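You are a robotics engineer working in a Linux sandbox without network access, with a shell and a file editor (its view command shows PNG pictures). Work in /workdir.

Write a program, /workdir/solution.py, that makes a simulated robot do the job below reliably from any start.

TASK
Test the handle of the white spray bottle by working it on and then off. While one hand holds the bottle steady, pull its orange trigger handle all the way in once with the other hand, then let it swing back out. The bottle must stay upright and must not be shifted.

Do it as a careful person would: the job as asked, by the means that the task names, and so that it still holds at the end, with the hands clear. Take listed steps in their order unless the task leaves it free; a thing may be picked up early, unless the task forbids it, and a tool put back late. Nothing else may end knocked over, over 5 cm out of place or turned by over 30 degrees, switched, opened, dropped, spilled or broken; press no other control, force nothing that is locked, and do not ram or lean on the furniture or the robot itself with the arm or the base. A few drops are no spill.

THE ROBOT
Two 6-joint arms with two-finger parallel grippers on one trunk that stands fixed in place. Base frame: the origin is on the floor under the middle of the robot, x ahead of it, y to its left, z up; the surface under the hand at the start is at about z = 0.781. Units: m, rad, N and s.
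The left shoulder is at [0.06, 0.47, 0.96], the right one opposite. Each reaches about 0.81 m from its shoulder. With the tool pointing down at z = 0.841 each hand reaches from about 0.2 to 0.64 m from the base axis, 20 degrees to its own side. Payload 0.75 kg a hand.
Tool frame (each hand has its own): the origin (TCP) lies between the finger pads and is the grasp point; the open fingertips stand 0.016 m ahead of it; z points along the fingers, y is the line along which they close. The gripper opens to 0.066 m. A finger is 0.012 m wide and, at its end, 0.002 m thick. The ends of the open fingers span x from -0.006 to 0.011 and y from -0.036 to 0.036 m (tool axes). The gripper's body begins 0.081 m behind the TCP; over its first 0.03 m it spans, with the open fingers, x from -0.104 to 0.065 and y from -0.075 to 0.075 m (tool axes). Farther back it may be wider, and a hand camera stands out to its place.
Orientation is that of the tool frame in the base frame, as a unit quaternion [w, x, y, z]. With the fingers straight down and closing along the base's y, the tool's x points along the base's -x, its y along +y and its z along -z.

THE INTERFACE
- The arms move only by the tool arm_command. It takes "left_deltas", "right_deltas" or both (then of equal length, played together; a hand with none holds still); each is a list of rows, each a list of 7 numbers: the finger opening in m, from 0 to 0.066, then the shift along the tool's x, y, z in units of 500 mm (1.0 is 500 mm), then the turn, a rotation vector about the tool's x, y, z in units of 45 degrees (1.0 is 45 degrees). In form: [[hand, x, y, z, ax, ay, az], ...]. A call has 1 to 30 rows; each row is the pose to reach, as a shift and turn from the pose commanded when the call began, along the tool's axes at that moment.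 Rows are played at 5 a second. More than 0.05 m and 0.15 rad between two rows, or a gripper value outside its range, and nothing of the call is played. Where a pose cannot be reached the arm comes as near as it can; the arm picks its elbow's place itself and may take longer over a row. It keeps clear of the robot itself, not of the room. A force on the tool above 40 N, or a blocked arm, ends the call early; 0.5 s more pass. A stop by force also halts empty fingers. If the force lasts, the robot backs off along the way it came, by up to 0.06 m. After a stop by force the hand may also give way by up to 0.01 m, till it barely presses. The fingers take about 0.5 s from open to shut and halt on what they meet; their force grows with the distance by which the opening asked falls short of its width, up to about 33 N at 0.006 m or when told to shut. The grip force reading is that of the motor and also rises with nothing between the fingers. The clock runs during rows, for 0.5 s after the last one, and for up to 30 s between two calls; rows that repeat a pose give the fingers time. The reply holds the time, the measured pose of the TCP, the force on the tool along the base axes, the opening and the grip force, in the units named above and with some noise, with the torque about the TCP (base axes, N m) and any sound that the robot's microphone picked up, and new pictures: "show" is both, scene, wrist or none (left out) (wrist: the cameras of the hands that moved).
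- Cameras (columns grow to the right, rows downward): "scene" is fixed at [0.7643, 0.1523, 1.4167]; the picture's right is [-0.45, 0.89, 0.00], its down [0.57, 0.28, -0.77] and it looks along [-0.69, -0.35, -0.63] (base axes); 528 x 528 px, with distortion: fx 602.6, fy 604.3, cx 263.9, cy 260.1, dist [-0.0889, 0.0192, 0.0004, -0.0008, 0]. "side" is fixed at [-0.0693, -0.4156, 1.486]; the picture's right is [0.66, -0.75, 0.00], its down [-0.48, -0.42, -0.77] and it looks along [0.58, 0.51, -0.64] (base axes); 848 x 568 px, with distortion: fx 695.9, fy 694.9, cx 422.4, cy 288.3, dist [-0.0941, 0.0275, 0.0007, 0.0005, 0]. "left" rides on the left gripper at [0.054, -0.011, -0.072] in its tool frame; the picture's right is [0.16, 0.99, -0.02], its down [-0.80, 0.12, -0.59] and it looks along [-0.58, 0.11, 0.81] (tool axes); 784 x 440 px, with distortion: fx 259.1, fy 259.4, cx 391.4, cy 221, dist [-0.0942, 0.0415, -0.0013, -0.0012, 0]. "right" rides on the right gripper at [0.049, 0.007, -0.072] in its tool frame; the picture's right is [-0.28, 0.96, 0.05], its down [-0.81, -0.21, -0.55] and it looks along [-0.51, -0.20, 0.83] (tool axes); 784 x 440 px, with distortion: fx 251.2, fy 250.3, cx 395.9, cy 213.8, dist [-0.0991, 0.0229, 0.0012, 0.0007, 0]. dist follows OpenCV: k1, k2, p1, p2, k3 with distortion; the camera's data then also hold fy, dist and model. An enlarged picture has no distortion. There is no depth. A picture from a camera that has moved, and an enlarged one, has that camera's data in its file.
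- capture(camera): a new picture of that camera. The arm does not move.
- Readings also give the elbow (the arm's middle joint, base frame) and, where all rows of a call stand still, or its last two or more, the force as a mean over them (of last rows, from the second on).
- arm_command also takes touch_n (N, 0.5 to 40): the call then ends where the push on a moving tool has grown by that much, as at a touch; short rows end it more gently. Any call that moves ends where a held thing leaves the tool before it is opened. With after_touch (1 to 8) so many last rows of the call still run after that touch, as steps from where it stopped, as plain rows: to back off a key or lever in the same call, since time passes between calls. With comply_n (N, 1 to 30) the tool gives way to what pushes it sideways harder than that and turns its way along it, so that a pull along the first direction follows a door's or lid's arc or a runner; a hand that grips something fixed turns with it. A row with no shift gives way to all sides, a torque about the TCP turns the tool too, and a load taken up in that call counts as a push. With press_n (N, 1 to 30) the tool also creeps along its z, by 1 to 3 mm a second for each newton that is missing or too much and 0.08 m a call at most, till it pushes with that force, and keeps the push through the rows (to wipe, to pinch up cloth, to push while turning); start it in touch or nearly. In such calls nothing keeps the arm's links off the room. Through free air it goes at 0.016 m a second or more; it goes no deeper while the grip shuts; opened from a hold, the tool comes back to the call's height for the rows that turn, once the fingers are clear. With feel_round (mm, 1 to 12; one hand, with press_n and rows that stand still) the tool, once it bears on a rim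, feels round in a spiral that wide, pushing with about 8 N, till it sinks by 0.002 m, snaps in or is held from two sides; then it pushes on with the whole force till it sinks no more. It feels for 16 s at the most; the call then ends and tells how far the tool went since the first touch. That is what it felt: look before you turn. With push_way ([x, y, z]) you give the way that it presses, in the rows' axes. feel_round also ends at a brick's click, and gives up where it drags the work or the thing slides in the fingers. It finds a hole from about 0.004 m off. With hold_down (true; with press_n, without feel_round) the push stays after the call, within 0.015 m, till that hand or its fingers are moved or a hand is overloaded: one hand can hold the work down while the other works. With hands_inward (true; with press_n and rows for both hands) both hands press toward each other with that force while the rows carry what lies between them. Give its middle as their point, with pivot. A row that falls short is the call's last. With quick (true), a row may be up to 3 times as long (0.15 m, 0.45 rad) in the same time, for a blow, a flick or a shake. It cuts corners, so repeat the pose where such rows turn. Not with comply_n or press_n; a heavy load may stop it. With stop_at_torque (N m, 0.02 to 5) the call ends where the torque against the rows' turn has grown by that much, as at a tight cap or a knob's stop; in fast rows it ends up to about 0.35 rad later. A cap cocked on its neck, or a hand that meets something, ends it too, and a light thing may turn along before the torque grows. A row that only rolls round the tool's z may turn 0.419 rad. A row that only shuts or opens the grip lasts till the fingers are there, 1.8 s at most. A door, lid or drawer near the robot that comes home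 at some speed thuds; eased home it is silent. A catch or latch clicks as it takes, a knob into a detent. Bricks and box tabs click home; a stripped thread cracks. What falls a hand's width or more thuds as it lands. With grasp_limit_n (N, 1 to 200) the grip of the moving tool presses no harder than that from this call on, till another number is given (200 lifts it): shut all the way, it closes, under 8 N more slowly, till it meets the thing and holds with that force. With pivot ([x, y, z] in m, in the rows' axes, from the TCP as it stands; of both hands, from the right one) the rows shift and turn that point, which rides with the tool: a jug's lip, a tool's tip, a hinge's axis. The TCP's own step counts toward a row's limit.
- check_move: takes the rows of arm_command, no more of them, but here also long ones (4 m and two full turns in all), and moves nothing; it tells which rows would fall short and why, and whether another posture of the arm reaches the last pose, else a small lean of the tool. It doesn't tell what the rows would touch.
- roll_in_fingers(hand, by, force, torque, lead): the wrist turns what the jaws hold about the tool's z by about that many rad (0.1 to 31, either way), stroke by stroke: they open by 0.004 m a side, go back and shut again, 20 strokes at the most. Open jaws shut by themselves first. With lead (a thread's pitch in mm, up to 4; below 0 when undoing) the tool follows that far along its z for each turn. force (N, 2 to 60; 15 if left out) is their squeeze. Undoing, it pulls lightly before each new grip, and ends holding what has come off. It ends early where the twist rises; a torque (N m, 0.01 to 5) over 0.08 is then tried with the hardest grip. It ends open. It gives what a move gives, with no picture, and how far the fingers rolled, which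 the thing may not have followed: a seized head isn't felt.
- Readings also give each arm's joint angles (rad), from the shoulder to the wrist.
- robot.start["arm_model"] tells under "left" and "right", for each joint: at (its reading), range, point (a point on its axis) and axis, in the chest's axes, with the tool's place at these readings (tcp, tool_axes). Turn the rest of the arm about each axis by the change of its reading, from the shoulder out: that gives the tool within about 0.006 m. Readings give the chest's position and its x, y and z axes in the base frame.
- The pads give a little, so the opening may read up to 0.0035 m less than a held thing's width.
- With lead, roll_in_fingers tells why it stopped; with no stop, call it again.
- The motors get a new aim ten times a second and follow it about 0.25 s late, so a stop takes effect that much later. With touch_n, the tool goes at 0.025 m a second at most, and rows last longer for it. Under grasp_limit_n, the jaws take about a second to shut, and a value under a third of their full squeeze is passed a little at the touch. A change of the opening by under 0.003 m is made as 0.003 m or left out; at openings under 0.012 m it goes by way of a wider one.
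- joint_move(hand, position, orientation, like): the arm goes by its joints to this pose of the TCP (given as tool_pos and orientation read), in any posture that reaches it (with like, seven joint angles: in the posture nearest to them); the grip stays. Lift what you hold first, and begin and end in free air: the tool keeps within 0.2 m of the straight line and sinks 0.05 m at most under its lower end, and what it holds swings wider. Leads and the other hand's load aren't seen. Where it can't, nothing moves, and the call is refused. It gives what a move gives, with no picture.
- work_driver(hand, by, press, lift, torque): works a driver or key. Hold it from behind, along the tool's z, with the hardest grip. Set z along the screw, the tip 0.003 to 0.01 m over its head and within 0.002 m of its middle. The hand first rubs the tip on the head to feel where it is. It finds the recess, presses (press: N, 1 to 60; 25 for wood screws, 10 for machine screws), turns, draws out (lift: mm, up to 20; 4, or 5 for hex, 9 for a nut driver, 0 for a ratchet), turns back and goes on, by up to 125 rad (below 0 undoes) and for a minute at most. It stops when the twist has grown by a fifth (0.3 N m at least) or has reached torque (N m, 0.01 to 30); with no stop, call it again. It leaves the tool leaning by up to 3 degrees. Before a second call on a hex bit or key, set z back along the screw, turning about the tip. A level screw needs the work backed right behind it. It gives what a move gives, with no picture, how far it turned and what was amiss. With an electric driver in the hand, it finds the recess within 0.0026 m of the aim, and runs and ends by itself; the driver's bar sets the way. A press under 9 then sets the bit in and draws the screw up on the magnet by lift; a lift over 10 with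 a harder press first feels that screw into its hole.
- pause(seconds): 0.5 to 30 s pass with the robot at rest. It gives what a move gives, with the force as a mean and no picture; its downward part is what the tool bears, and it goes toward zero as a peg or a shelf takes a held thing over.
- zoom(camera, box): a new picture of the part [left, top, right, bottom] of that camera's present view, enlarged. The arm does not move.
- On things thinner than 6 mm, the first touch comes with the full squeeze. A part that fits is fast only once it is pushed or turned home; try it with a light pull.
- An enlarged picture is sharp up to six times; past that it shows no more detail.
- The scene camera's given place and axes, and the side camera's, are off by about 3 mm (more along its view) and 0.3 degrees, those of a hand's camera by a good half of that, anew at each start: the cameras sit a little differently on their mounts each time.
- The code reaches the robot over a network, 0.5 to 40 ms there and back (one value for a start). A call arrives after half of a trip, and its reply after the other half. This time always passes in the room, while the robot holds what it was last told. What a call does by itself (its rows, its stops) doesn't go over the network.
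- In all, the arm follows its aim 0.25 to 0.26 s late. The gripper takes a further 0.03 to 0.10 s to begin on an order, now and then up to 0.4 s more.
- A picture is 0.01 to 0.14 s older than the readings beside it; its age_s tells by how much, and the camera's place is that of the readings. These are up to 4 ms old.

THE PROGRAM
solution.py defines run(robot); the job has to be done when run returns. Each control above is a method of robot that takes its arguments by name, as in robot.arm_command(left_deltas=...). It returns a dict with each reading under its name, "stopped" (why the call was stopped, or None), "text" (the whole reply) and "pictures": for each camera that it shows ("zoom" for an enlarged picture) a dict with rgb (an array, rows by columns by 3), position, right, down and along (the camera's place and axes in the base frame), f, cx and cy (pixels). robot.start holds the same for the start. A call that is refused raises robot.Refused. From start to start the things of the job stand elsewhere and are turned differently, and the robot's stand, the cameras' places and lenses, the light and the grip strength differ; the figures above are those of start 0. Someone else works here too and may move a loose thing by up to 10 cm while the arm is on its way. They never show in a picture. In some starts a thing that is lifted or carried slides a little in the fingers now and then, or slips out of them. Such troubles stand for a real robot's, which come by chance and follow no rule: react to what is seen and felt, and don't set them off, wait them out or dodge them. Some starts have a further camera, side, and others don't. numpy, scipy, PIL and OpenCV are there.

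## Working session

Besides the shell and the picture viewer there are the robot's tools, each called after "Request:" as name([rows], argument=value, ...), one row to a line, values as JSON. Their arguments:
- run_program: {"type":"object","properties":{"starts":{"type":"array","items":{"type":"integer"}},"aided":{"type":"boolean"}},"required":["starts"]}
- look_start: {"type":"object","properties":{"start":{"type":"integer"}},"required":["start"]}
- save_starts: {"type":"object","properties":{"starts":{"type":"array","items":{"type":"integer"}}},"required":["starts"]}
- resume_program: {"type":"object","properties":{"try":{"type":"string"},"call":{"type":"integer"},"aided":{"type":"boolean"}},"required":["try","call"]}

Start 0 reads:
time: 0.0
left_tool_pos: [0.2682, 0.1118, 1.0668]
left_orientation: [-0.003, 0.0, 1.0, 0.005]
left_ft_force: [-0.1, -0.7, -0.2]
left_moment: [0.06, 0.01, 0.02]
left_width: 0.066
left_grip_force: 0.0
left_joint angles: [1.044, 0.199, 0.0, 1.292, 0.0, 1.663, 1.044]
left_elbow: [0.1191, 0.368, 1.2421]
right_tool_pos: [0.4068, -0.2532, 1.0315]
right_orientation: [-0.005, -0.002, 1.0, -0.004]
right_ft_force: [-0.3, 0.0, 0.2]
right_moment: [0.05, -0.04, -0.01]
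right_width: 0.066
right_grip_force: 0.0
right_joint angles: [0.56, 0.18, 0.0, 1.436, -0.002, 1.541, 0.555]
right_elbow: [0.1552, -0.4099, 1.2449]
chest position: [0.0, -0.0, 0.9599]
chest axes: [[1.0, 0.0, 0.0], [0.0, 1.0, 0.0], [0.0, 0.0, 1.0]]
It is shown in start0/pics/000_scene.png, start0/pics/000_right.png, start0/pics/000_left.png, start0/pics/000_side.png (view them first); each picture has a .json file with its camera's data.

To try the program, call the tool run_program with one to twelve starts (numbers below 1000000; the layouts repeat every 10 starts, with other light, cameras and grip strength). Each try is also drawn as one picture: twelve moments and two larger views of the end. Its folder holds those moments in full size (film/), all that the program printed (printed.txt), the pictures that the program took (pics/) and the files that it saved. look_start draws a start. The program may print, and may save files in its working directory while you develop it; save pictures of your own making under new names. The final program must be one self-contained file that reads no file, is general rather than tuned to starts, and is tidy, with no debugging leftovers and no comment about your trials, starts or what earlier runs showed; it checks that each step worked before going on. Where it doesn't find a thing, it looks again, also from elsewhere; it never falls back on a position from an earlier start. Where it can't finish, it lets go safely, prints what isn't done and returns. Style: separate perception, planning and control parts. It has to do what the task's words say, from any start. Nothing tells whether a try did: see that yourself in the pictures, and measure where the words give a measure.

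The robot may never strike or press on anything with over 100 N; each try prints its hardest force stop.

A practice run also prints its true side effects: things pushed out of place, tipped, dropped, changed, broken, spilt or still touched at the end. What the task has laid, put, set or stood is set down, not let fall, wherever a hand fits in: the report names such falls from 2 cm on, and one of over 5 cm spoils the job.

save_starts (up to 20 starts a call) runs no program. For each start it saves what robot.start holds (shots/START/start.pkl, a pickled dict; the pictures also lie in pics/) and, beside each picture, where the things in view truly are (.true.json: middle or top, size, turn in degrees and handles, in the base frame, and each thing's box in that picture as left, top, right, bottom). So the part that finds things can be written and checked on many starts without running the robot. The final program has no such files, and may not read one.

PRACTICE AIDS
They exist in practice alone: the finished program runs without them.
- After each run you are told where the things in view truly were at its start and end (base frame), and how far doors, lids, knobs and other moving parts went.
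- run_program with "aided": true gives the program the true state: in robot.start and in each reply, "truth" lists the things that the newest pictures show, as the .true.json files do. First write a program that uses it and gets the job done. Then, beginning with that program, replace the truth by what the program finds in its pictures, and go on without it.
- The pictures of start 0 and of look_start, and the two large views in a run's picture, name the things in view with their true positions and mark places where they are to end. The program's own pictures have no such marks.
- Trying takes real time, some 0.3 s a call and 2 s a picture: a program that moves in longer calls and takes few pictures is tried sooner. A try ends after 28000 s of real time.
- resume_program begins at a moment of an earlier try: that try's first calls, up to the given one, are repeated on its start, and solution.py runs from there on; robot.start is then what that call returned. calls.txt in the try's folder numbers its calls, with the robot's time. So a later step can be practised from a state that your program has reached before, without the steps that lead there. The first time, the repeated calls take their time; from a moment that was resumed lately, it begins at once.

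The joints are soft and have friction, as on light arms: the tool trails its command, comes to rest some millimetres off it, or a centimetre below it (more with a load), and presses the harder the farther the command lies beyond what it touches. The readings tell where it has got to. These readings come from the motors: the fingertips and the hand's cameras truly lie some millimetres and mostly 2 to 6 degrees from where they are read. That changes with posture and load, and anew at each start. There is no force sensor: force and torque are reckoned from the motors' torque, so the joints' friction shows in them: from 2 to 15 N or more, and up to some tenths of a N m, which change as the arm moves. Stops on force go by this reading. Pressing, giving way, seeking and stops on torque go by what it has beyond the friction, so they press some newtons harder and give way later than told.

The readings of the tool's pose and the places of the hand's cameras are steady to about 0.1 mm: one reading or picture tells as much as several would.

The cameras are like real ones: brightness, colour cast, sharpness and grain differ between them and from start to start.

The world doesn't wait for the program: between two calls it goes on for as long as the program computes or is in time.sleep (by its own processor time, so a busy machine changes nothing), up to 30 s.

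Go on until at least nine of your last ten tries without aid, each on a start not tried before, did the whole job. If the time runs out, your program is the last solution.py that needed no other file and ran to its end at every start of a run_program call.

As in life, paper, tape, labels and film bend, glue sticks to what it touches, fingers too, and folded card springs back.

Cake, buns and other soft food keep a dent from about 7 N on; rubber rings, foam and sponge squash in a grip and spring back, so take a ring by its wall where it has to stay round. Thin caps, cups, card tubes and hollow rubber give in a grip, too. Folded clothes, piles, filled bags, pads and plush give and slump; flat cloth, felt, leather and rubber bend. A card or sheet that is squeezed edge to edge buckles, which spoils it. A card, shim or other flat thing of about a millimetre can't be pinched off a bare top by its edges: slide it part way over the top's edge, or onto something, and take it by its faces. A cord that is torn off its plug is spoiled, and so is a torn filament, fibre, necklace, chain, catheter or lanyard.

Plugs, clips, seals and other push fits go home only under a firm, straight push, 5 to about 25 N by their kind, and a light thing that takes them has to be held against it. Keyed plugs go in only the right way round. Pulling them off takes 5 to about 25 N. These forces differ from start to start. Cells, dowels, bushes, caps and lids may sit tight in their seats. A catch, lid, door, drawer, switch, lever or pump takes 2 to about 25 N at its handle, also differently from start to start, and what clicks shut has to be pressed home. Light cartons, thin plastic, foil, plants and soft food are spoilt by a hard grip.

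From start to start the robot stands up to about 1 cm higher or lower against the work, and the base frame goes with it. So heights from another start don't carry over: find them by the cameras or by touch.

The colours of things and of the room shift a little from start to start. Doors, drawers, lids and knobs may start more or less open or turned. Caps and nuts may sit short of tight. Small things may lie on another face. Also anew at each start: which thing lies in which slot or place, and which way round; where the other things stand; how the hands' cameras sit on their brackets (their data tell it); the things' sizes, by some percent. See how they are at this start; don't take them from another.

```bash
cd /workdir; ls -laR . | head -50; cat start0/pics/*.json; nproc; python3 -c "import cv2, scipy, numpy; print(cv2.__version__, scipy.__version__, numpy.__version__)"; pip list 2>/dev/null | head -50
```

```text
.:
total 16
drwxr-xr-x  4 agent agent 4096 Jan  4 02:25 .
drwxr-xr-x 22 root  root  4096 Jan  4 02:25 ..
drwxr-xr-x  2 agent agent 4096 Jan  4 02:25 pics
drwxr-xr-x  3 agent agent 4096 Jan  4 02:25 start0

./pics:
total 8
drwxr-xr-x 2 agent agent 4096 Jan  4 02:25 .
drwxr-xr-x 4 agent agent 4096 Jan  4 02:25 ..

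./start0:
total 12
drwxr-xr-x 3 agent agent 4096 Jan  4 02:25 .
drwxr-xr-x 4 agent agent 4096 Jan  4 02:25 ..
drwxr-xr-x 2 agent agent 4096 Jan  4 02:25 pics

./start0/pics:
total 1940
drwxr-xr-x 2 agent agent   4096 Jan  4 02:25 .
drwxr-xr-x 3 agent agent   4096 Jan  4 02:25 ..
-rw-r--r-- 1 agent agent    276 Jan  1  1970 000_left.json
-rw-r--r-- 1 agent agent 457823 Jan  1  1970 000_left.png
-rw-r--r-- 1 agent agent    279 Jan  1  1970 000_right.json
-rw-r--r-- 1 agent agent 473711 Jan  1  1970 000_right.png
-rw-r--r-- 1 agent agent    277 Jan  1  1970 000_scene.json
-rw-r--r-- 1 agent agent 307776 Jan  1  1970 000_scene.png
-rw-r--r-- 1 agent agent    277 Jan  1  1970 000_side.json
-rw-r--r-- 1 agent agent 714951 Jan  1  1970 000_side.png
{"position": [0.214, 0.0992, 1.1409], "right": [-0.1616, 0.9864, 0.0278], "down": [0.8016, 0.1148, 0.5867], "along": [0.5756, 0.1171, -0.8093], "f": 259.1, "cx": 391.4, "cy": 221.0, "fy": 259.4, "dist": [-0.0942, 0.0415, -0.0013, -0.0012, 0], "model": "radial", "age_s": 0.03}{"position": [0.3569, -0.2449, 1.1048], "right": [0.2804, 0.9577, -0.0655], "down": [0.8148, -0.2013, 0.5436], "along": [0.5074, -0.2058, -0.8368], "f": 251.2, "cx": 395.9, "cy": 213.8, "fy": 250.3, "dist": [-0.0991, 0.0229, 0.0012, 0.0007, 0], "model": "radial", "age_s": 0.045}{"position": [0.7643, 0.1523, 1.4167], "right": [-0.4466, 0.8947, 0.0], "down": [0.5678, 0.2834, -0.7729], "along": [-0.6915, -0.3452, -0.6346], "f": 602.6, "cx": 263.9, "cy": 260.1, "fy": 604.3, "dist": [-0.0889, 0.0192, 0.0004, -0.0008, 0], "model": "radial", "age_s": 0.108}{"position": [-0.0693, -0.4156, 1.486], "right": [0.6617, -0.7497, 0.0], "down": [-0.4784, -0.4223, -0.7699], "along": [0.5772, 0.5095, -0.6381], "f": 695.9, "cx": 422.4, "cy": 288.3, "fy": 694.9, "dist": [-0.0941, 0.0275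, 0.0007, 0.0005, 0], "model": "radial", "age_s": 0.088}2
4.12.0 1.16.1 2.3.5
```

View /workdir/start0/pics/000_scene.png

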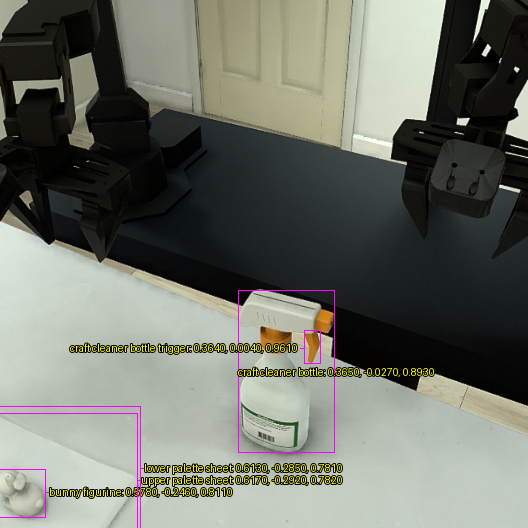

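View /workdir/start0/pics/000_side.png

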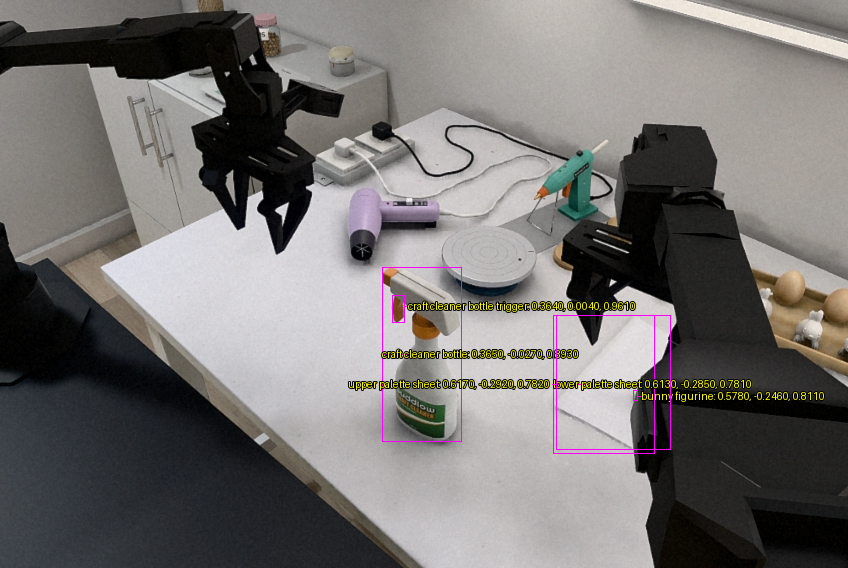

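View /workdir/start0/pics/000_left.png

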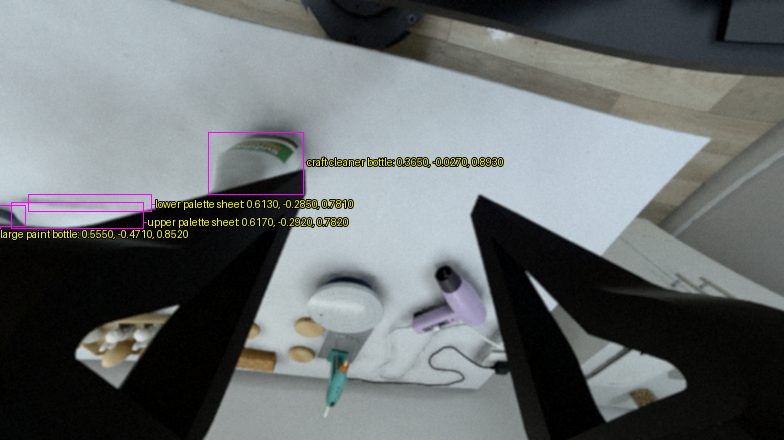

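View /workdir/start0/pics/000_right.png

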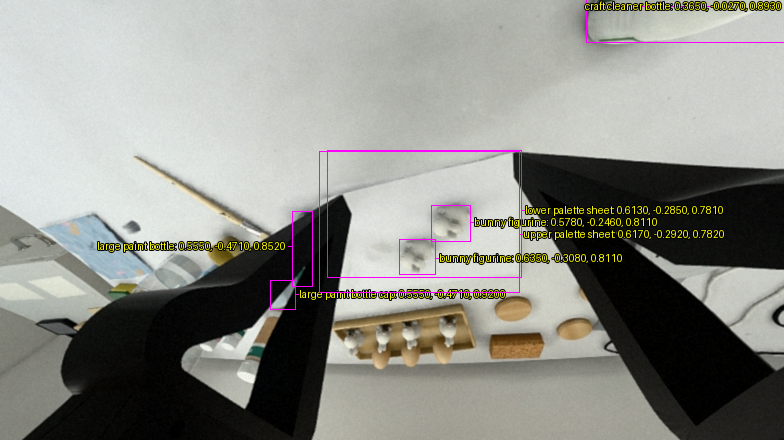

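Request:
save_starts(starts=[0,1,2,3,4,5,6,7,8,9,10,11,12,13,14,15,16,17,18,19])

```text
shots/0: start.pkl, pics/000_scene.true.json, pics/000_right.true.json, pics/000_left.true.json, pics/000_side.true.json
shots/1: start.pkl, pics/000_scene.true.json, pics/000_right.true.json, pics/000_left.true.json, pics/000_side.true.json
shots/2: start.pkl, pics/000_scene.true.json, pics/000_right.true.json, pics/000_left.true.json, pics/000_side.true.json
shots/3: start.pkl, pics/000_scene.true.json, pics/000_right.true.json, pics/000_left.true.json, pics/000_side.true.json
shots/4: start.pkl, pics/000_scene.true.json, pics/000_right.true.json, pics/000_left.true.json, pics/000_side.true.json
shots/5: start.pkl, pics/000_scene.true.json, pics/000_right.true.json, pics/000_left.true.json, pics/000_side.true.json
shots/6: start.pkl, pics/000_scene.true.json, pics/000_right.true.json, pics/000_left.true.json, pics/000_side.true.json
shots/7: start.pkl, pics/000_scene.true.json, pics/000_right.true.json, pics/000_left.true.json, pics/000_side.true.json
shots/8: start.pkl, pics/000_scene.true.json, pics/000_right.true.json, pics/000_left.true.json, pics/000_side.true.json
shots/9: start.pkl, pics/000_scene.true.json, pics/000_right.true.json, pics/000_left.true.json, pics/000_side.true.json
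shots/10: start.pkl, pics/000_scene.true.json, pics/000_right.true.json, pics/000_left.true.json, pics/000_side.true.json
shots/11: start.pkl, pics/000_scene.true.json, pics/000_right.true.json, pics/000_left.true.json, pics/000_side.true.json
shots/12: start.pkl, pics/000_scene.true.json, pics/000_right.true.json, pics/000_left.true.json, pics/000_side.true.json
shots/13: start.pkl, pics/000_scene.true.json, pics/000_right.true.json, pics/000_left.true.json, pics/000_side.true.json
shots/14: start.pkl, pics/000_scene.true.json, pics/000_right.true.json, pics/000_left.true.json, pics/000_side.true.json
shots/15: start.pkl, pics/000_scene.true.json, pics/000_right.true.json, pics/000_left.true.json, pics/000_side.true.json
shots/16: start.pkl, pics/000_scene.true.json, pics/000_right.true.json, pics/000_left.true.json, pics/000_side.true.json
shots/17: start.pkl, pics/000_scene.true.json, pics/000_right.true.json, pics/000_left.true.json, pics/000_side.true.json
shots/18: start.pkl, pics/000_scene.true.json, pics/000_right.true.json, pics/000_left.true.json, pics/000_side.true.json
shots/19: start.pkl, pics/000_scene.true.json, pics/000_right.true.json, pics/000_left.true.json, pics/000_side.true.json
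```

```bash
cd /workdir; ls shots/0/pics; cat shots/0/pics/000_scene.true.json; echo; python3 -c "
import pickle,json,numpy as np
s=pickle.load(open('shots/0/start.pkl','rb'))
for k,v in s.items():
    if k!='pictures': print(k,v)
for k,v in s['pictures'].items(): print(k,{a:(b if a!='rgb' else b.shape) for a,b in v.items()})
"
```

```text
000_left.json
000_left.png
000_left.true.json
000_right.json
000_right.png
000_right.true.json
000_scene.json
000_scene.png
000_scene.true.json
000_side.json
000_side.png
000_side.true.json
{"time_s": 0.0, "things": [{"name": "craft cleaner bottle", "centre": [0.365, -0.027, 0.893], "size": [0.099, 0.052, 0.225], "yaw": -87.0, "tilt": 0, "foot_top_z": [0.781, 1.005], "box": [238, 290, 334, 452]}, {"name": "craft cleaner bottle trigger", "centre": [0.364, 0.004, 0.961], "handles": [[0.363, 0.01, 0.956]], "moves": "turns", "axis": [-1.0, -0.05, 0.0], "pivot": [0.364, -0.001, 0.984], "now": -0.0, "shut_open": [0.0, 20.0], "box": [304, 330, 320, 363]}, {"name": "large paint bottle cap", "centre": [0.555, -0.471, 0.92], "size": [0.051, 0.051, 0.024], "yaw": -115.0, "tilt": 0, "foot_top_z": [0.908, 0.932]}, {"name": "bunny figurine", "centre": [0.578, -0.246, 0.811], "size": [0.058, 0.037, 0.059], "yaw": 87.0, "tilt": 0, "foot_top_z": [0.781, 0.84], "box": [-5, 469, 45, 517]}, {"name": "large paint bottle", "centre": [0.555, -0.471, 0.852], "size": [0.05, 0.05, 0.143], "yaw": -115.0, "tilt": 0, "foot_top_z": [0.781, 0.924]}, {"name": "lower palette sheet", "centre": [0.613, -0.285, 0.781], "corners": [[0.716, -0.427, 0.781], [0.728, -0.141, 0.787], [0.498, -0.144, 0.783], [0.51, -0.421, 0.781]], "top_z": 0.787, "own_corners": [[0.498, -0.144, 0.783], [0.498, -0.409, 0.781], [0.722, -0.421, 0.781], [0.728, -0.141, 0.787]], "lies_open": 1.0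, "box": [-8, 406, 140, 533]}, {"name": "upper palette sheet", "centre": [0.617, -0.292, 0.782], "corners": [[0.728, -0.435, 0.786], [0.726, -0.143, 0.787], [0.497, -0.15, 0.783], [0.52, -0.44, 0.786]], "top_z": 0.789, "own_corners": [[0.497, -0.15, 0.783], [0.514, -0.434, 0.787], [0.728, -0.435, 0.786], [0.726, -0.143, 0.787]], "lies_open": 1.0, "box": [-8, 413, 137, 533]}, {"name": "bunny figurine", "centre": [0.635, -0.308, 0.811], "size": [0.058, 0.037, 0.059], "yaw": 88.0, "tilt": 0, "foot_top_z": [0.781, 0.84]}]}
stopped None
text time: 0.0
left_tool_pos: [0.2682, 0.1118, 1.0668]
left_orientation: [-0.003, 0.0, 1.0, 0.005]
left_ft_force: [-0.1, -0.7, -0.2]
left_moment: [0.06, 0.01, 0.02]
left_width: 0.066
left_grip_force: 0.0
left_joint angles: [1.044, 0.199, 0.0, 1.292, 0.0, 1.663, 1.044]
left_elbow: [0.1191, 0.368, 1.2421]
right_tool_pos: [0.4068, -0.2532, 1.0315]
right_orientation: [-0.005, -0.002, 1.0, -0.004]
right_ft_force: [-0.3, 0.0, 0.2]
right_moment: [0.05, -0.04, -0.01]
right_width: 0.066
right_grip_force: 0.0
right_joint angles: [0.56, 0.18, 0.0, 1.436, -0.002, 1.541, 0.555]
right_elbow: [0.1552, -0.4099, 1.2449]
chest position: [0.0, -0.0, 0.9599]
chest axes: [[1.0, 0.0, 0.0], [0.0, 1.0, 0.0], [0.0, 0.0, 1.0]]
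time 0.0
left_tool_pos [0.2682, 0.1118, 1.0668]
left_orientation [-0.003, 0.0, 1.0, 0.005]
left_ft_force [-0.1, -0.7, -0.2]
left_moment [0.06, 0.01, 0.02]
left_width 0.066
left_grip_force 0.0
left_joint angles [1.044, 0.199, 0.0, 1.292, 0.0, 1.663, 1.044]
left_elbow [0.1191, 0.368, 1.2421]
right_tool_pos [0.4068, -0.2532, 1.0315]
right_orientation [-0.005, -0.002, 1.0, -0.004]
right_ft_force [-0.3, 0.0, 0.2]
right_moment [0.05, -0.04, -0.01]
right_width 0.066
right_grip_force 0.0
right_joint angles [0.56, 0.18, 0.0, 1.436, -0.002, 1.541, 0.555]
right_elbow [0.1552, -0.4099, 1.2449]
chest position [0.0, -0.0, 0.9599]
chest axes [[1.0, 0.0, 0.0], [0.0, 1.0, 0.0], [0.0, 0.0, 1.0]]
arm_model {'left': {'at': [1.04441, 0.19844, 0.0, 1.29119, 0.0, 1.66347, 1.04318], 'range': [[-3.05433, 3.05433], [-1.81514, 1.22173], [0.0, 0.0], [0.03491, 3.10669], [-3.05433, 3.05433], [-1.8326, 2.19911], [-3.05433, 3.05433]], 'point': [[0.06, 0.47, -0.0481], [0.06, 0.47, 0.0], [0.06, 0.47, 0.0], [0.1191, 0.3684, 0.2824], [0.2192, 0.196, 0.2986], [0.2693, 0.1098, 0.3067], [0.2687, 0.1109, 0.2019]], 'axis': [[0.0, 0.0, -1.0], [0.8646, 0.5024, 0.0], [0.0, 0.0, 0.0], [0.8646, 0.5024, 0.0], [-0.5008, 0.8618, -0.081], [0.8646, 0.5024, 0.0], [0.0058, -0.01, 0.9999]], 'slides': [False, False, False, False, False, False, False], 'tcp': [0.2682, 0.1118, 0.1069], 'tool_axes': [[-1.0, 0.0004, 0.005], [0.0004, 1.0, 0.01], [-0.005, 0.01, -0.9999]]}, 'right': {'at': [0.55955, 0.17959, 0.0, 1.43588, -0.00105, 1.5406, 0.55571], 'range': [[-3.05433, 3.05433], [-1.81514, 1.22173], [0.0, 0.0], [0.03491, 3.10669], [-3.05433, 3.05433], [-1.8326, 2.19911], [-3.05433, 3.05433]], 'point': [[0.06, -0.47, -0.048], [0.06, -0.47, 0.0], [0.06, -0.47, 0.0], [0.1551, -0.4104, 0.2845], [0.3244, -0.3044, 0.2756], [0.4091, -0.2514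, 0.2711], [0.4078, -0.2522, 0.1664]], 'axis': [[0.0, 0.0, 1.0], [-0.5308, 0.8475, 0.0], [0.0, 0.0, 0.0], [-0.5308, 0.8475, 0.0], [0.8466, 0.5303, -0.0447], [-0.5309, 0.8475, -0.001], [-0.0117, -0.0085, -0.9999]], 'slides': [False, False, False, False, False, False, False], 'tcp': [0.4068, -0.253, 0.0714], 'tool_axes': [[-0.9999, -0.0031, 0.011], [-0.0032, 1.0, -0.0085], [-0.0109, -0.0085, -0.9999]]}}
scene {'position': array([0.7643, 0.1523, 1.4167]), 'right': array([-0.4466,  0.8947,  0.    ]), 'down': array([ 0.5678,  0.2834, -0.7729]), 'along': array([-0.6915, -0.3452, -0.6346]), 'f': 602.6, 'cx': 263.9, 'cy': 260.1, 'fy': 604.3, 'dist': array([-0.0889,  0.0192,  0.0004, -0.0008,  0.    ]), 'model': 'radial', 'age_s': 0.108, 'rgb': (528, 528, 3)}
right {'position': array([ 0.3569, -0.2449,  1.1048]), 'right': array([ 0.2804,  0.9577, -0.0655]), 'down': array([ 0.8148, -0.2013,  0.5436]), 'along': array([ 0.5074, -0.2058, -0.8368]), 'f': 251.2, 'cx': 395.9, 'cy': 213.8, 'fy': 250.3, 'dist': array([-0.0991,  0.0229,  0.0012,  0.0007,  0.    ]), 'model': 'radial', 'age_s': 0.045, 'rgb': (440, 784, 3)}
left {'position': array([0.214 , 0.0992, 1.1409]), 'right': array([-0.1616,  0.9864,  0.0278]), 'down': array([0.8016, 0.1148, 0.5867]), 'along': array([ 0.5756,  0.1171, -0.8093]), 'f': 259.1, 'cx': 391.4, 'cy': 221.0, 'fy': 259.4, 'dist': array([-0.0942,  0.0415, -0.0013, -0.0012,  0.    ]), 'model': 'radial', 'age_s': 0.03, 'rgb': (440, 784, 3)}
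side {'position': array([-0.0693, -0.4156,  1.486 ]), 'right': array([ 0.6617, -0.7497,  0.    ]), 'down': array([-0.4784, -0.4223, -0.7699]), 'along': array([ 0.5772,  0.5095, -0.6381]), 'f': 695.9, 'cx': 422.4, 'cy': 288.3, 'fy': 694.9, 'dist': array([-0.0941,  0.0275,  0.0007,  0.0005,  0.    ]), 'model': 'radial', 'age_s': 0.088, 'rgb': (568, 848, 3)}
```

```bash
cd /workdir; cat > summ.py <<'E'
import pickle,json,numpy as np,glob,sys,cv2
ids=[int(a) for a in sys.argv[1:]]
ims=[]
for i in ids:
    s=pickle.load(open(f'shots/{i}/start.pkl','rb'))
    T={}
    for f in glob.glob(f'shots/{i}/pics/*.true.json'):
        for t in json.load(open(f))['things']: T[t['name']+str(t['centre'])]=t
    print(i,list(s['pictures']),s['pictures']['scene']['position'],s['pictures']['scene']['rgb'].shape,s['pictures']['scene']['f'],s['left_tool_pos'],s['right_tool_pos'],s['chest position'])
    for t in T.values():
        if 'cleaner' in t['name']: print('    ',{k:v for k,v in t.items() if k not in('box','name')})
    print('     others',[(t['name'],t['centre'][:2]) for t in T.values() if 'cleaner' not in t['name']])
    im=cv2.resize(s['pictures']['scene']['rgb'],(396,396),interpolation=cv2.INTER_AREA).copy()
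    cv2.putText(im,str(i),(5,25),0,0.8,(255,0,0),2)
    ims.append(im)
while len(ims)%5: ims.append(ims[0]*0)
M=np.vstack([np.hstack(ims[k:k+5]) for k in range(0,len(ims),5)])
cv2.imwrite('pics/m.png',M[...,::-1])
E
python3 summ.py $(seq 0 19)
```

```text
0 ['scene', 'right', 'left', 'side'] [0.7643 0.1523 1.4167] (528, 528, 3) 602.6 [0.2682, 0.1118, 1.0668] [0.4068, -0.2532, 1.0315] [0.0, -0.0, 0.9599]
     {'centre': [0.365, -0.027, 0.893], 'size': [0.099, 0.052, 0.225], 'yaw': -87.0, 'tilt': 0, 'foot_top_z': [0.781, 1.005]}
     {'centre': [0.364, 0.004, 0.961], 'handles': [[0.363, 0.01, 0.956]], 'moves': 'turns', 'axis': [-1.0, -0.05, 0.0], 'pivot': [0.364, -0.001, 0.984], 'now': -0.0, 'shut_open': [0.0, 20.0]}
     others [('large paint bottle cap', [0.555, -0.471]), ('bunny figurine', [0.578, -0.246]), ('large paint bottle', [0.555, -0.471]), ('lower palette sheet', [0.613, -0.285]), ('upper palette sheet', [0.617, -0.292]), ('bunny figurine', [0.635, -0.308])]
1 ['scene', 'right', 'left', 'side'] [-0.0619 -0.5408  1.6766] (528, 528, 3) 696.9 [0.38, 0.1739, 0.9963] [0.2693, -0.1087, 1.0659] [-0.0, 0.0, 0.9599]
     {'centre': [0.498, -0.012, 0.886], 'size': [0.099, 0.052, 0.225], 'yaw': -88.0, 'tilt': 0, 'foot_top_z': [0.774, 0.999]}
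     {'centre': [0.497, 0.018, 0.954], 'handles': [[0.497, 0.025, 0.949]], 'moves': 'turns', 'axis': [-1.0, -0.04, 0.0], 'pivot': [0.497, 0.014, 0.977], 'now': -0.0, 'shut_open': [0.0, 20.0]}
     others [('banding wheel plate', [0.674, 0.125]), ('banding wheel', [0.674, 0.125]), ('craft dryer', [0.642, 0.36]), ('craft dryer switch', [0.68, 0.38])]
2 ['scene', 'right', 'left', 'side'] [0.7736 0.3631 1.4232] (528, 528, 3) 676.4 [0.333, 0.1212, 1.0412] [0.3247, -0.1418, 1.0258] [0.0001, 0.0002, 0.9599]
     {'centre': [0.556, -0.015, 0.898], 'size': [0.099, 0.052, 0.225], 'yaw': 133.0, 'tilt': 0, 'foot_top_z': [0.785, 1.01]}
     {'centre': [0.578, -0.037, 0.966], 'handles': [[0.582, -0.042, 0.96]], 'moves': 'turns', 'axis': [0.73, 0.69, 0.0], 'pivot': [0.575, -0.034, 0.988], 'now': -0.0, 'shut_open': [0.0, 20.0]}
     others [('banding wheel plate', [0.647, 0.076]), ('banding wheel', [0.647, 0.076]), ('bunny figurine', [0.684, -0.236])]
3 ['scene', 'right', 'left', 'side'] [ 0.8843 -0.3114  1.3041] (528, 528, 3) 669.7 [0.3371, 0.1082, 1.045] [0.3835, -0.1655, 0.967] [0.0002, 0.0001, 0.9599]
     {'centre': [0.526, -0.002, 0.888], 'size': [0.099, 0.052, 0.225], 'yaw': 22.0, 'tilt': 0, 'foot_top_z': [0.776, 1.001]}
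     {'centre': [0.497, -0.014, 0.956], 'handles': [[0.491, -0.016, 0.951]], 'moves': 'turns', 'axis': [0.37, -0.93, 0.0], 'pivot': [0.501, -0.012, 0.979], 'now': -0.0, 'shut_open': [0.0, 20.0]}
     others [('bunny figurine', [0.744, -0.127]), ('large paint bottle cap', [0.756, -0.352]), ('banding wheel plate', [0.698, 0.135]), ('large paint bottle', [0.756, -0.352]), ('lower palette sheet', [0.785, -0.16]), ('banding wheel', [0.698, 0.135])]
4 ['scene', 'right', 'left', 'side'] [ 0.7842 -0.4698  1.3106] (528, 528, 3) 676.4 [0.311, 0.1699, 1.0711] [0.3224, -0.1474, 1.0314] [-0.0001, -0.0, 0.9601]
     {'centre': [0.549, 0.005, 0.885], 'size': [0.099, 0.052, 0.225], 'yaw': -150.0, 'tilt': 0, 'foot_top_z': [0.772, 0.997]}
     {'centre': [0.575, 0.02, 0.953], 'handles': [[0.581, 0.023, 0.947]], 'moves': 'turns', 'axis': [-0.49, 0.87, 0.0], 'pivot': [0.572, 0.018, 0.975], 'now': -0.0, 'shut_open': [0.0, 20.0]}
     others []
5 ['scene', 'right', 'left', 'side'] [0.4935 0.4396 1.4423] (528, 528, 3) 669.7 [0.2642, 0.1208, 1.0904] [0.3127, -0.1655, 1.0578] [0.0, -0.0001, 0.9599]
     {'centre': [0.47, 0.009, 0.897], 'size': [0.099, 0.052, 0.225], 'yaw': -13.0, 'tilt': 0, 'foot_top_z': [0.784, 1.009]}
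     {'centre': [0.44, 0.016, 0.965], 'handles': [[0.434, 0.018, 0.959]], 'moves': 'turns', 'axis': [-0.23, -0.97, 0.0], 'pivot': [0.444, 0.015, 0.987], 'now': -0.0, 'shut_open': [0.0, 20.0]}
     others [('large paint bottle cap', [0.643, -0.328]), ('bunny figurine', [0.635, -0.102]), ('large paint bottle', [0.643, -0.328])]
6 ['scene', 'right', 'left', 'side'] [-0.0788 -0.3818  1.381 ] (528, 528, 3) 690.0 [0.345, 0.0801, 1.0105] [0.314, -0.1642, 1.0616] [-0.0, -0.0001, 0.96]
     {'centre': [0.366, -0.041, 0.885], 'size': [0.099, 0.052, 0.225], 'yaw': 128.0, 'tilt': 0, 'foot_top_z': [0.773, 0.997]}
     {'centre': [0.385, -0.065, 0.953], 'handles': [[0.389, -0.071, 0.948]], 'moves': 'turns', 'axis': [0.79, 0.62, 0.0], 'pivot': [0.383, -0.062, 0.976], 'now': -0.0, 'shut_open': [0.0, 20.0]}
     others [('banding wheel plate', [0.622, 0.204]), ('banding wheel', [0.622, 0.204]), ('bunny figurine', [0.605, -0.172]), ('large paint bottle cap', [0.602, -0.397]), ('large paint bottle', [0.602, -0.397]), ('lower palette sheet', [0.643, -0.207]), ('upper palette sheet', [0.647, -0.214]), ('bunny figurine', [0.667, -0.228])]
7 ['scene', 'right', 'left', 'side'] [ 0.8911 -0.3428  1.164 ] (528, 528, 3) 690.0 [0.3149, 0.1635, 1.0845] [0.3369, -0.1092, 1.0442] [-0.0003, -0.0001, 0.96]
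     {'centre': [0.529, 0.004, 0.891], 'size': [0.099, 0.052, 0.225], 'yaw': 93.0, 'tilt': 0, 'foot_top_z': [0.778, 1.003]}
     {'centre': [0.531, -0.026, 0.958], 'handles': [[0.531, -0.033, 0.953]], 'moves': 'turns', 'axis': [1.0, 0.05, 0.0], 'pivot': [0.531, -0.022, 0.981], 'now': -0.0, 'shut_open': [0.0, 20.0]}
     others [('bunny figurine', [0.651, -0.181]), ('banding wheel plate', [0.646, 0.103]), ('banding wheel', [0.646, 0.103])]
8 ['scene', 'right', 'left', 'side'] [ 0.9196 -0.119   1.3123] (528, 528, 3) 669.7 [0.3383, 0.1056, 1.0225] [0.2745, -0.0942, 1.0793] [-0.0001, -0.0002, 0.9601]
     {'centre': [0.493, -0.018, 0.883], 'size': [0.099, 0.052, 0.225], 'yaw': 57.0, 'tilt': 0, 'foot_top_z': [0.771, 0.996]}
     {'centre': [0.476, -0.044, 0.951], 'handles': [[0.472, -0.05, 0.946]], 'moves': 'turns', 'axis': [0.84, -0.55, 0.0], 'pivot': [0.478, -0.041, 0.974], 'now': -0.0, 'shut_open': [0.0, 20.0]}
     others []
9 ['scene', 'right', 'left', 'side'] [ 0.8492 -0.4344  1.1246] (528, 528, 3) 683.2 [0.369, 0.1978, 1.0072] [0.3111, -0.1697, 1.0594] [-0.0001, -0.0001, 0.96]
     {'centre': [0.49, -0.011, 0.893], 'size': [0.099, 0.052, 0.225], 'yaw': 70.0, 'tilt': 0, 'foot_top_z': [0.781, 1.006]}
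     {'centre': [0.479, -0.039, 0.961], 'handles': [[0.477, -0.046, 0.956]], 'moves': 'turns', 'axis': [0.94, -0.34, 0.0], 'pivot': [0.481, -0.036, 0.984], 'now': -0.0, 'shut_open': [0.0, 20.0]}
     others [('banding wheel plate', [0.599, 0.152]), ('banding wheel', [0.599, 0.152]), ('large paint bottle cap', [0.589, -0.399]), ('bunny figurine', [0.623, -0.176]), ('large paint bottle', [0.589, -0.399]), ('craft dryer', [0.71, 0.335]), ('lower palette sheet', [0.656, -0.216]), ('upper palette sheet', [0.659, -0.224])]
10 ['scene', 'right', 'left', 'side'] [0.0015 0.3979 1.3991] (528, 528, 3) 676.4 [0.3371, 0.1099, 0.9935] [0.3548, -0.2219, 1.0421] [-0.0, 0.0, 0.9601]
     {'centre': [0.365, -0.027, 0.893], 'size': [0.099, 0.052, 0.225], 'yaw': -87.0, 'tilt': 0, 'foot_top_z': [0.781, 1.005]}
     {'centre': [0.364, 0.004, 0.961], 'handles': [[0.363, 0.01, 0.956]], 'moves': 'turns', 'axis': [-1.0, -0.05, 0.0], 'pivot': [0.364, -0.001, 0.984], 'now': -0.0, 'shut_open': [0.0, 20.0]}
     others [('bunny figurine', [0.578, -0.246]), ('large paint bottle cap', [0.555, -0.471]), ('banding wheel plate', [0.66, 0.091]), ('lower palette sheet', [0.613, -0.285]), ('large paint bottle', [0.555, -0.471]), ('upper palette sheet', [0.617, -0.292]), ('bunny figurine', [0.635, -0.308]), ('banding wheel', [0.66, 0.091]), ('craft dryer', [0.642, 0.268]), ('craft dryer switch', [0.683, 0.283])]
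11 ['scene', 'right', 'left', 'side'] [0.7843 0.3996 1.3344] (528, 528, 3) 669.7 [0.3289, 0.1306, 1.0158] [0.2655, -0.1175, 1.087] [-0.0, -0.0, 0.96]
     {'centre': [0.498, -0.012, 0.886], 'size': [0.099, 0.052, 0.225], 'yaw': -88.0, 'tilt': 0, 'foot_top_z': [0.774, 0.999]}
     {'centre': [0.497, 0.019, 0.954], 'handles': [[0.497, 0.026, 0.949]], 'moves': 'turns', 'axis': [-1.0, -0.04, 0.0], 'pivot': [0.497, 0.015, 0.977], 'now': -0.0, 'shut_open': [0.0, 20.0]}
     others [('banding wheel plate', [0.674, 0.125]), ('banding wheel', [0.674, 0.125]), ('craft dryer', [0.642, 0.36])]
12 ['scene', 'right', 'left', 'side'] [0.7965 0.3515 1.4716] (528, 528, 3) 663.1 [0.3188, 0.1541, 1.0669] [0.3105, -0.1706, 1.0569] [0.0002, 0.0, 0.96]
     {'centre': [0.556, -0.014, 0.898], 'size': [0.099, 0.052, 0.225], 'yaw': 133.0, 'tilt': 0, 'foot_top_z': [0.785, 1.01]}
     {'centre': [0.578, -0.037, 0.966], 'handles': [[0.582, -0.042, 0.96]], 'moves': 'turns', 'axis': [0.73, 0.69, 0.0], 'pivot': [0.575, -0.034, 0.988], 'now': -0.0, 'shut_open': [0.0, 20.0]}
     others [('banding wheel plate', [0.647, 0.076]), ('banding wheel', [0.647, 0.076])]
13 ['scene', 'right', 'left', 'side'] [ 1.0346 -0.6321  1.4956] (528, 528, 3) 676.4 [0.3862, 0.159, 0.9665] [0.3151, -0.1618, 1.0395] [0.0001, -0.0001, 0.96]
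     {'centre': [0.526, -0.002, 0.888], 'size': [0.099, 0.052, 0.225], 'yaw': 22.0, 'tilt': 0, 'foot_top_z': [0.776, 1.001]}
     {'centre': [0.497, -0.014, 0.956], 'handles': [[0.491, -0.016, 0.951]], 'moves': 'turns', 'axis': [0.37, -0.93, 0.0], 'pivot': [0.501, -0.012, 0.979], 'now': -0.0, 'shut_open': [0.0, 20.0]}
     others [('banding wheel plate', [0.698, 0.135]), ('banding wheel', [0.698, 0.135]), ('craft dryer', [0.727, 0.391])]
14 ['scene', 'right', 'left', 'side'] [ 0.9524 -0.5041  1.7201] (528, 528, 3) 663.1 [0.3234, 0.1444, 1.0476] [0.3752, -0.1841, 0.9841] [0.0001, -0.0002, 0.9599]
     {'centre': [0.549, 0.005, 0.885], 'size': [0.099, 0.052, 0.225], 'yaw': -150.0, 'tilt': 0, 'foot_top_z': [0.772, 0.997]}
     {'centre': [0.575, 0.02, 0.953], 'handles': [[0.581, 0.023, 0.947]], 'moves': 'turns', 'axis': [-0.49, 0.87, 0.0], 'pivot': [0.572, 0.018, 0.975], 'now': -0.0, 'shut_open': [0.0, 20.0]}
     others [('bunny figurine', [0.746, -0.226]), ('banding wheel plate', [0.694, 0.123])]
15 ['scene', 'right', 'left', 'side'] [ 0.6729 -0.409   1.3224] (528, 528, 3) 676.4 [0.3138, 0.1653, 1.0558] [0.331, -0.1245, 1.0394] [-0.0, 0.0002, 0.96]
     {'centre': [0.47, 0.009, 0.897], 'size': [0.099, 0.052, 0.225], 'yaw': -13.0, 'tilt': 0, 'foot_top_z': [0.784, 1.009]}
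     {'centre': [0.44, 0.016, 0.965], 'handles': [[0.434, 0.018, 0.959]], 'moves': 'turns', 'axis': [-0.23, -0.97, 0.0], 'pivot': [0.444, 0.015, 0.987], 'now': -0.0, 'shut_open': [0.0, 20.0]}
     others [('bunny figurine', [0.635, -0.102]), ('large paint bottle cap', [0.643, -0.328]), ('large paint bottle', [0.643, -0.328]), ('banding wheel plate', [0.655, 0.272]), ('lower palette sheet', [0.675, -0.136]), ('upper palette sheet', [0.68, -0.142]), ('bunny figurine', [0.7, -0.156]), ('banding wheel', [0.655, 0.272])]
16 ['scene', 'right', 'left', 'side'] [0.7413 0.1134 1.386 ] (528, 528, 3) 650.0 [0.3342, 0.1187, 1.0433] [0.2628, -0.1223, 1.0853] [-0.0001, 0.0, 0.9601]
     {'centre': [0.366, -0.041, 0.885], 'size': [0.099, 0.052, 0.225], 'yaw': 128.0, 'tilt': 0, 'foot_top_z': [0.773, 0.997]}
     {'centre': [0.385, -0.065, 0.953], 'handles': [[0.389, -0.071, 0.948]], 'moves': 'turns', 'axis': [0.79, 0.62, 0.0], 'pivot': [0.383, -0.062, 0.976], 'now': -0.0, 'shut_open': [0.0, 20.0]}
     others [('banding wheel plate', [0.622, 0.204]), ('banding wheel', [0.622, 0.204])]
17 ['scene', 'right', 'left', 'side'] [ 0.9138 -0.1979  1.346 ] (528, 528, 3) 690.0 [0.3187, 0.1552, 1.0228] [0.3183, -0.1553, 1.0175] [-0.0001, -0.0001, 0.96]
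     {'centre': [0.529, 0.004, 0.891], 'size': [0.099, 0.052, 0.225], 'yaw': 93.0, 'tilt': 0, 'foot_top_z': [0.778, 1.003]}
     {'centre': [0.531, -0.026, 0.958], 'handles': [[0.531, -0.033, 0.953]], 'moves': 'turns', 'axis': [1.0, 0.05, 0.0], 'pivot': [0.531, -0.022, 0.981], 'now': -0.0, 'shut_open': [0.0, 20.0]}
     others [('banding wheel plate', [0.646, 0.103]), ('bunny figurine', [0.651, -0.181]), ('banding wheel', [0.646, 0.103]), ('craft dryer', [0.64, 0.337]), ('large paint bottle cap', [0.66, -0.407]), ('lower palette sheet', [0.691, -0.215])]
18 ['scene', 'right', 'left', 'side'] [ 0.8729 -0.1809  1.3951] (528, 528, 3) 676.4 [0.2661, 0.1167, 1.0835] [0.3306, -0.1274, 1.053] [-0.0001, 0.0, 0.96]
     {'centre': [0.493, -0.018, 0.883], 'size': [0.099, 0.052, 0.225], 'yaw': 57.0, 'tilt': 0, 'foot_top_z': [0.771, 0.996]}
     {'centre': [0.476, -0.044, 0.951], 'handles': [[0.472, -0.05, 0.946]], 'moves': 'turns', 'axis': [0.84, -0.55, 0.0], 'pivot': [0.478, -0.041, 0.974], 'now': -0.0, 'shut_open': [0.0, 20.0]}
     others []
19 ['scene', 'right', 'left', 'side'] [ 0.8775 -0.2234  1.3047] (528, 528, 3) 683.2 [0.3281, 0.1344, 1.0602] [0.3239, -0.1444, 1.0223] [-0.0002, 0.0001, 0.9601]
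     {'centre': [0.49, -0.011, 0.893], 'size': [0.099, 0.052, 0.225], 'yaw': 70.0, 'tilt': 0, 'foot_top_z': [0.781, 1.006]}
     {'centre': [0.479, -0.039, 0.961], 'handles': [[0.477, -0.046, 0.956]], 'moves': 'turns', 'axis': [0.94, -0.34, 0.0], 'pivot': [0.48, -0.036, 0.984], 'now': -0.0, 'shut_open': [0.0, 20.0]}
     others [('banding wheel plate', [0.599, 0.152]), ('bunny figurine', [0.623, -0.176]), ('large paint bottle cap', [0.589, -0.399]), ('banding wheel', [0.599, 0.152]), ('large paint bottle', [0.589, -0.399]), ('lower palette sheet', [0.656, -0.216]), ('upper palette sheet', [0.659, -0.224]), ('bunny figurine', [0.676, -0.24])]
```

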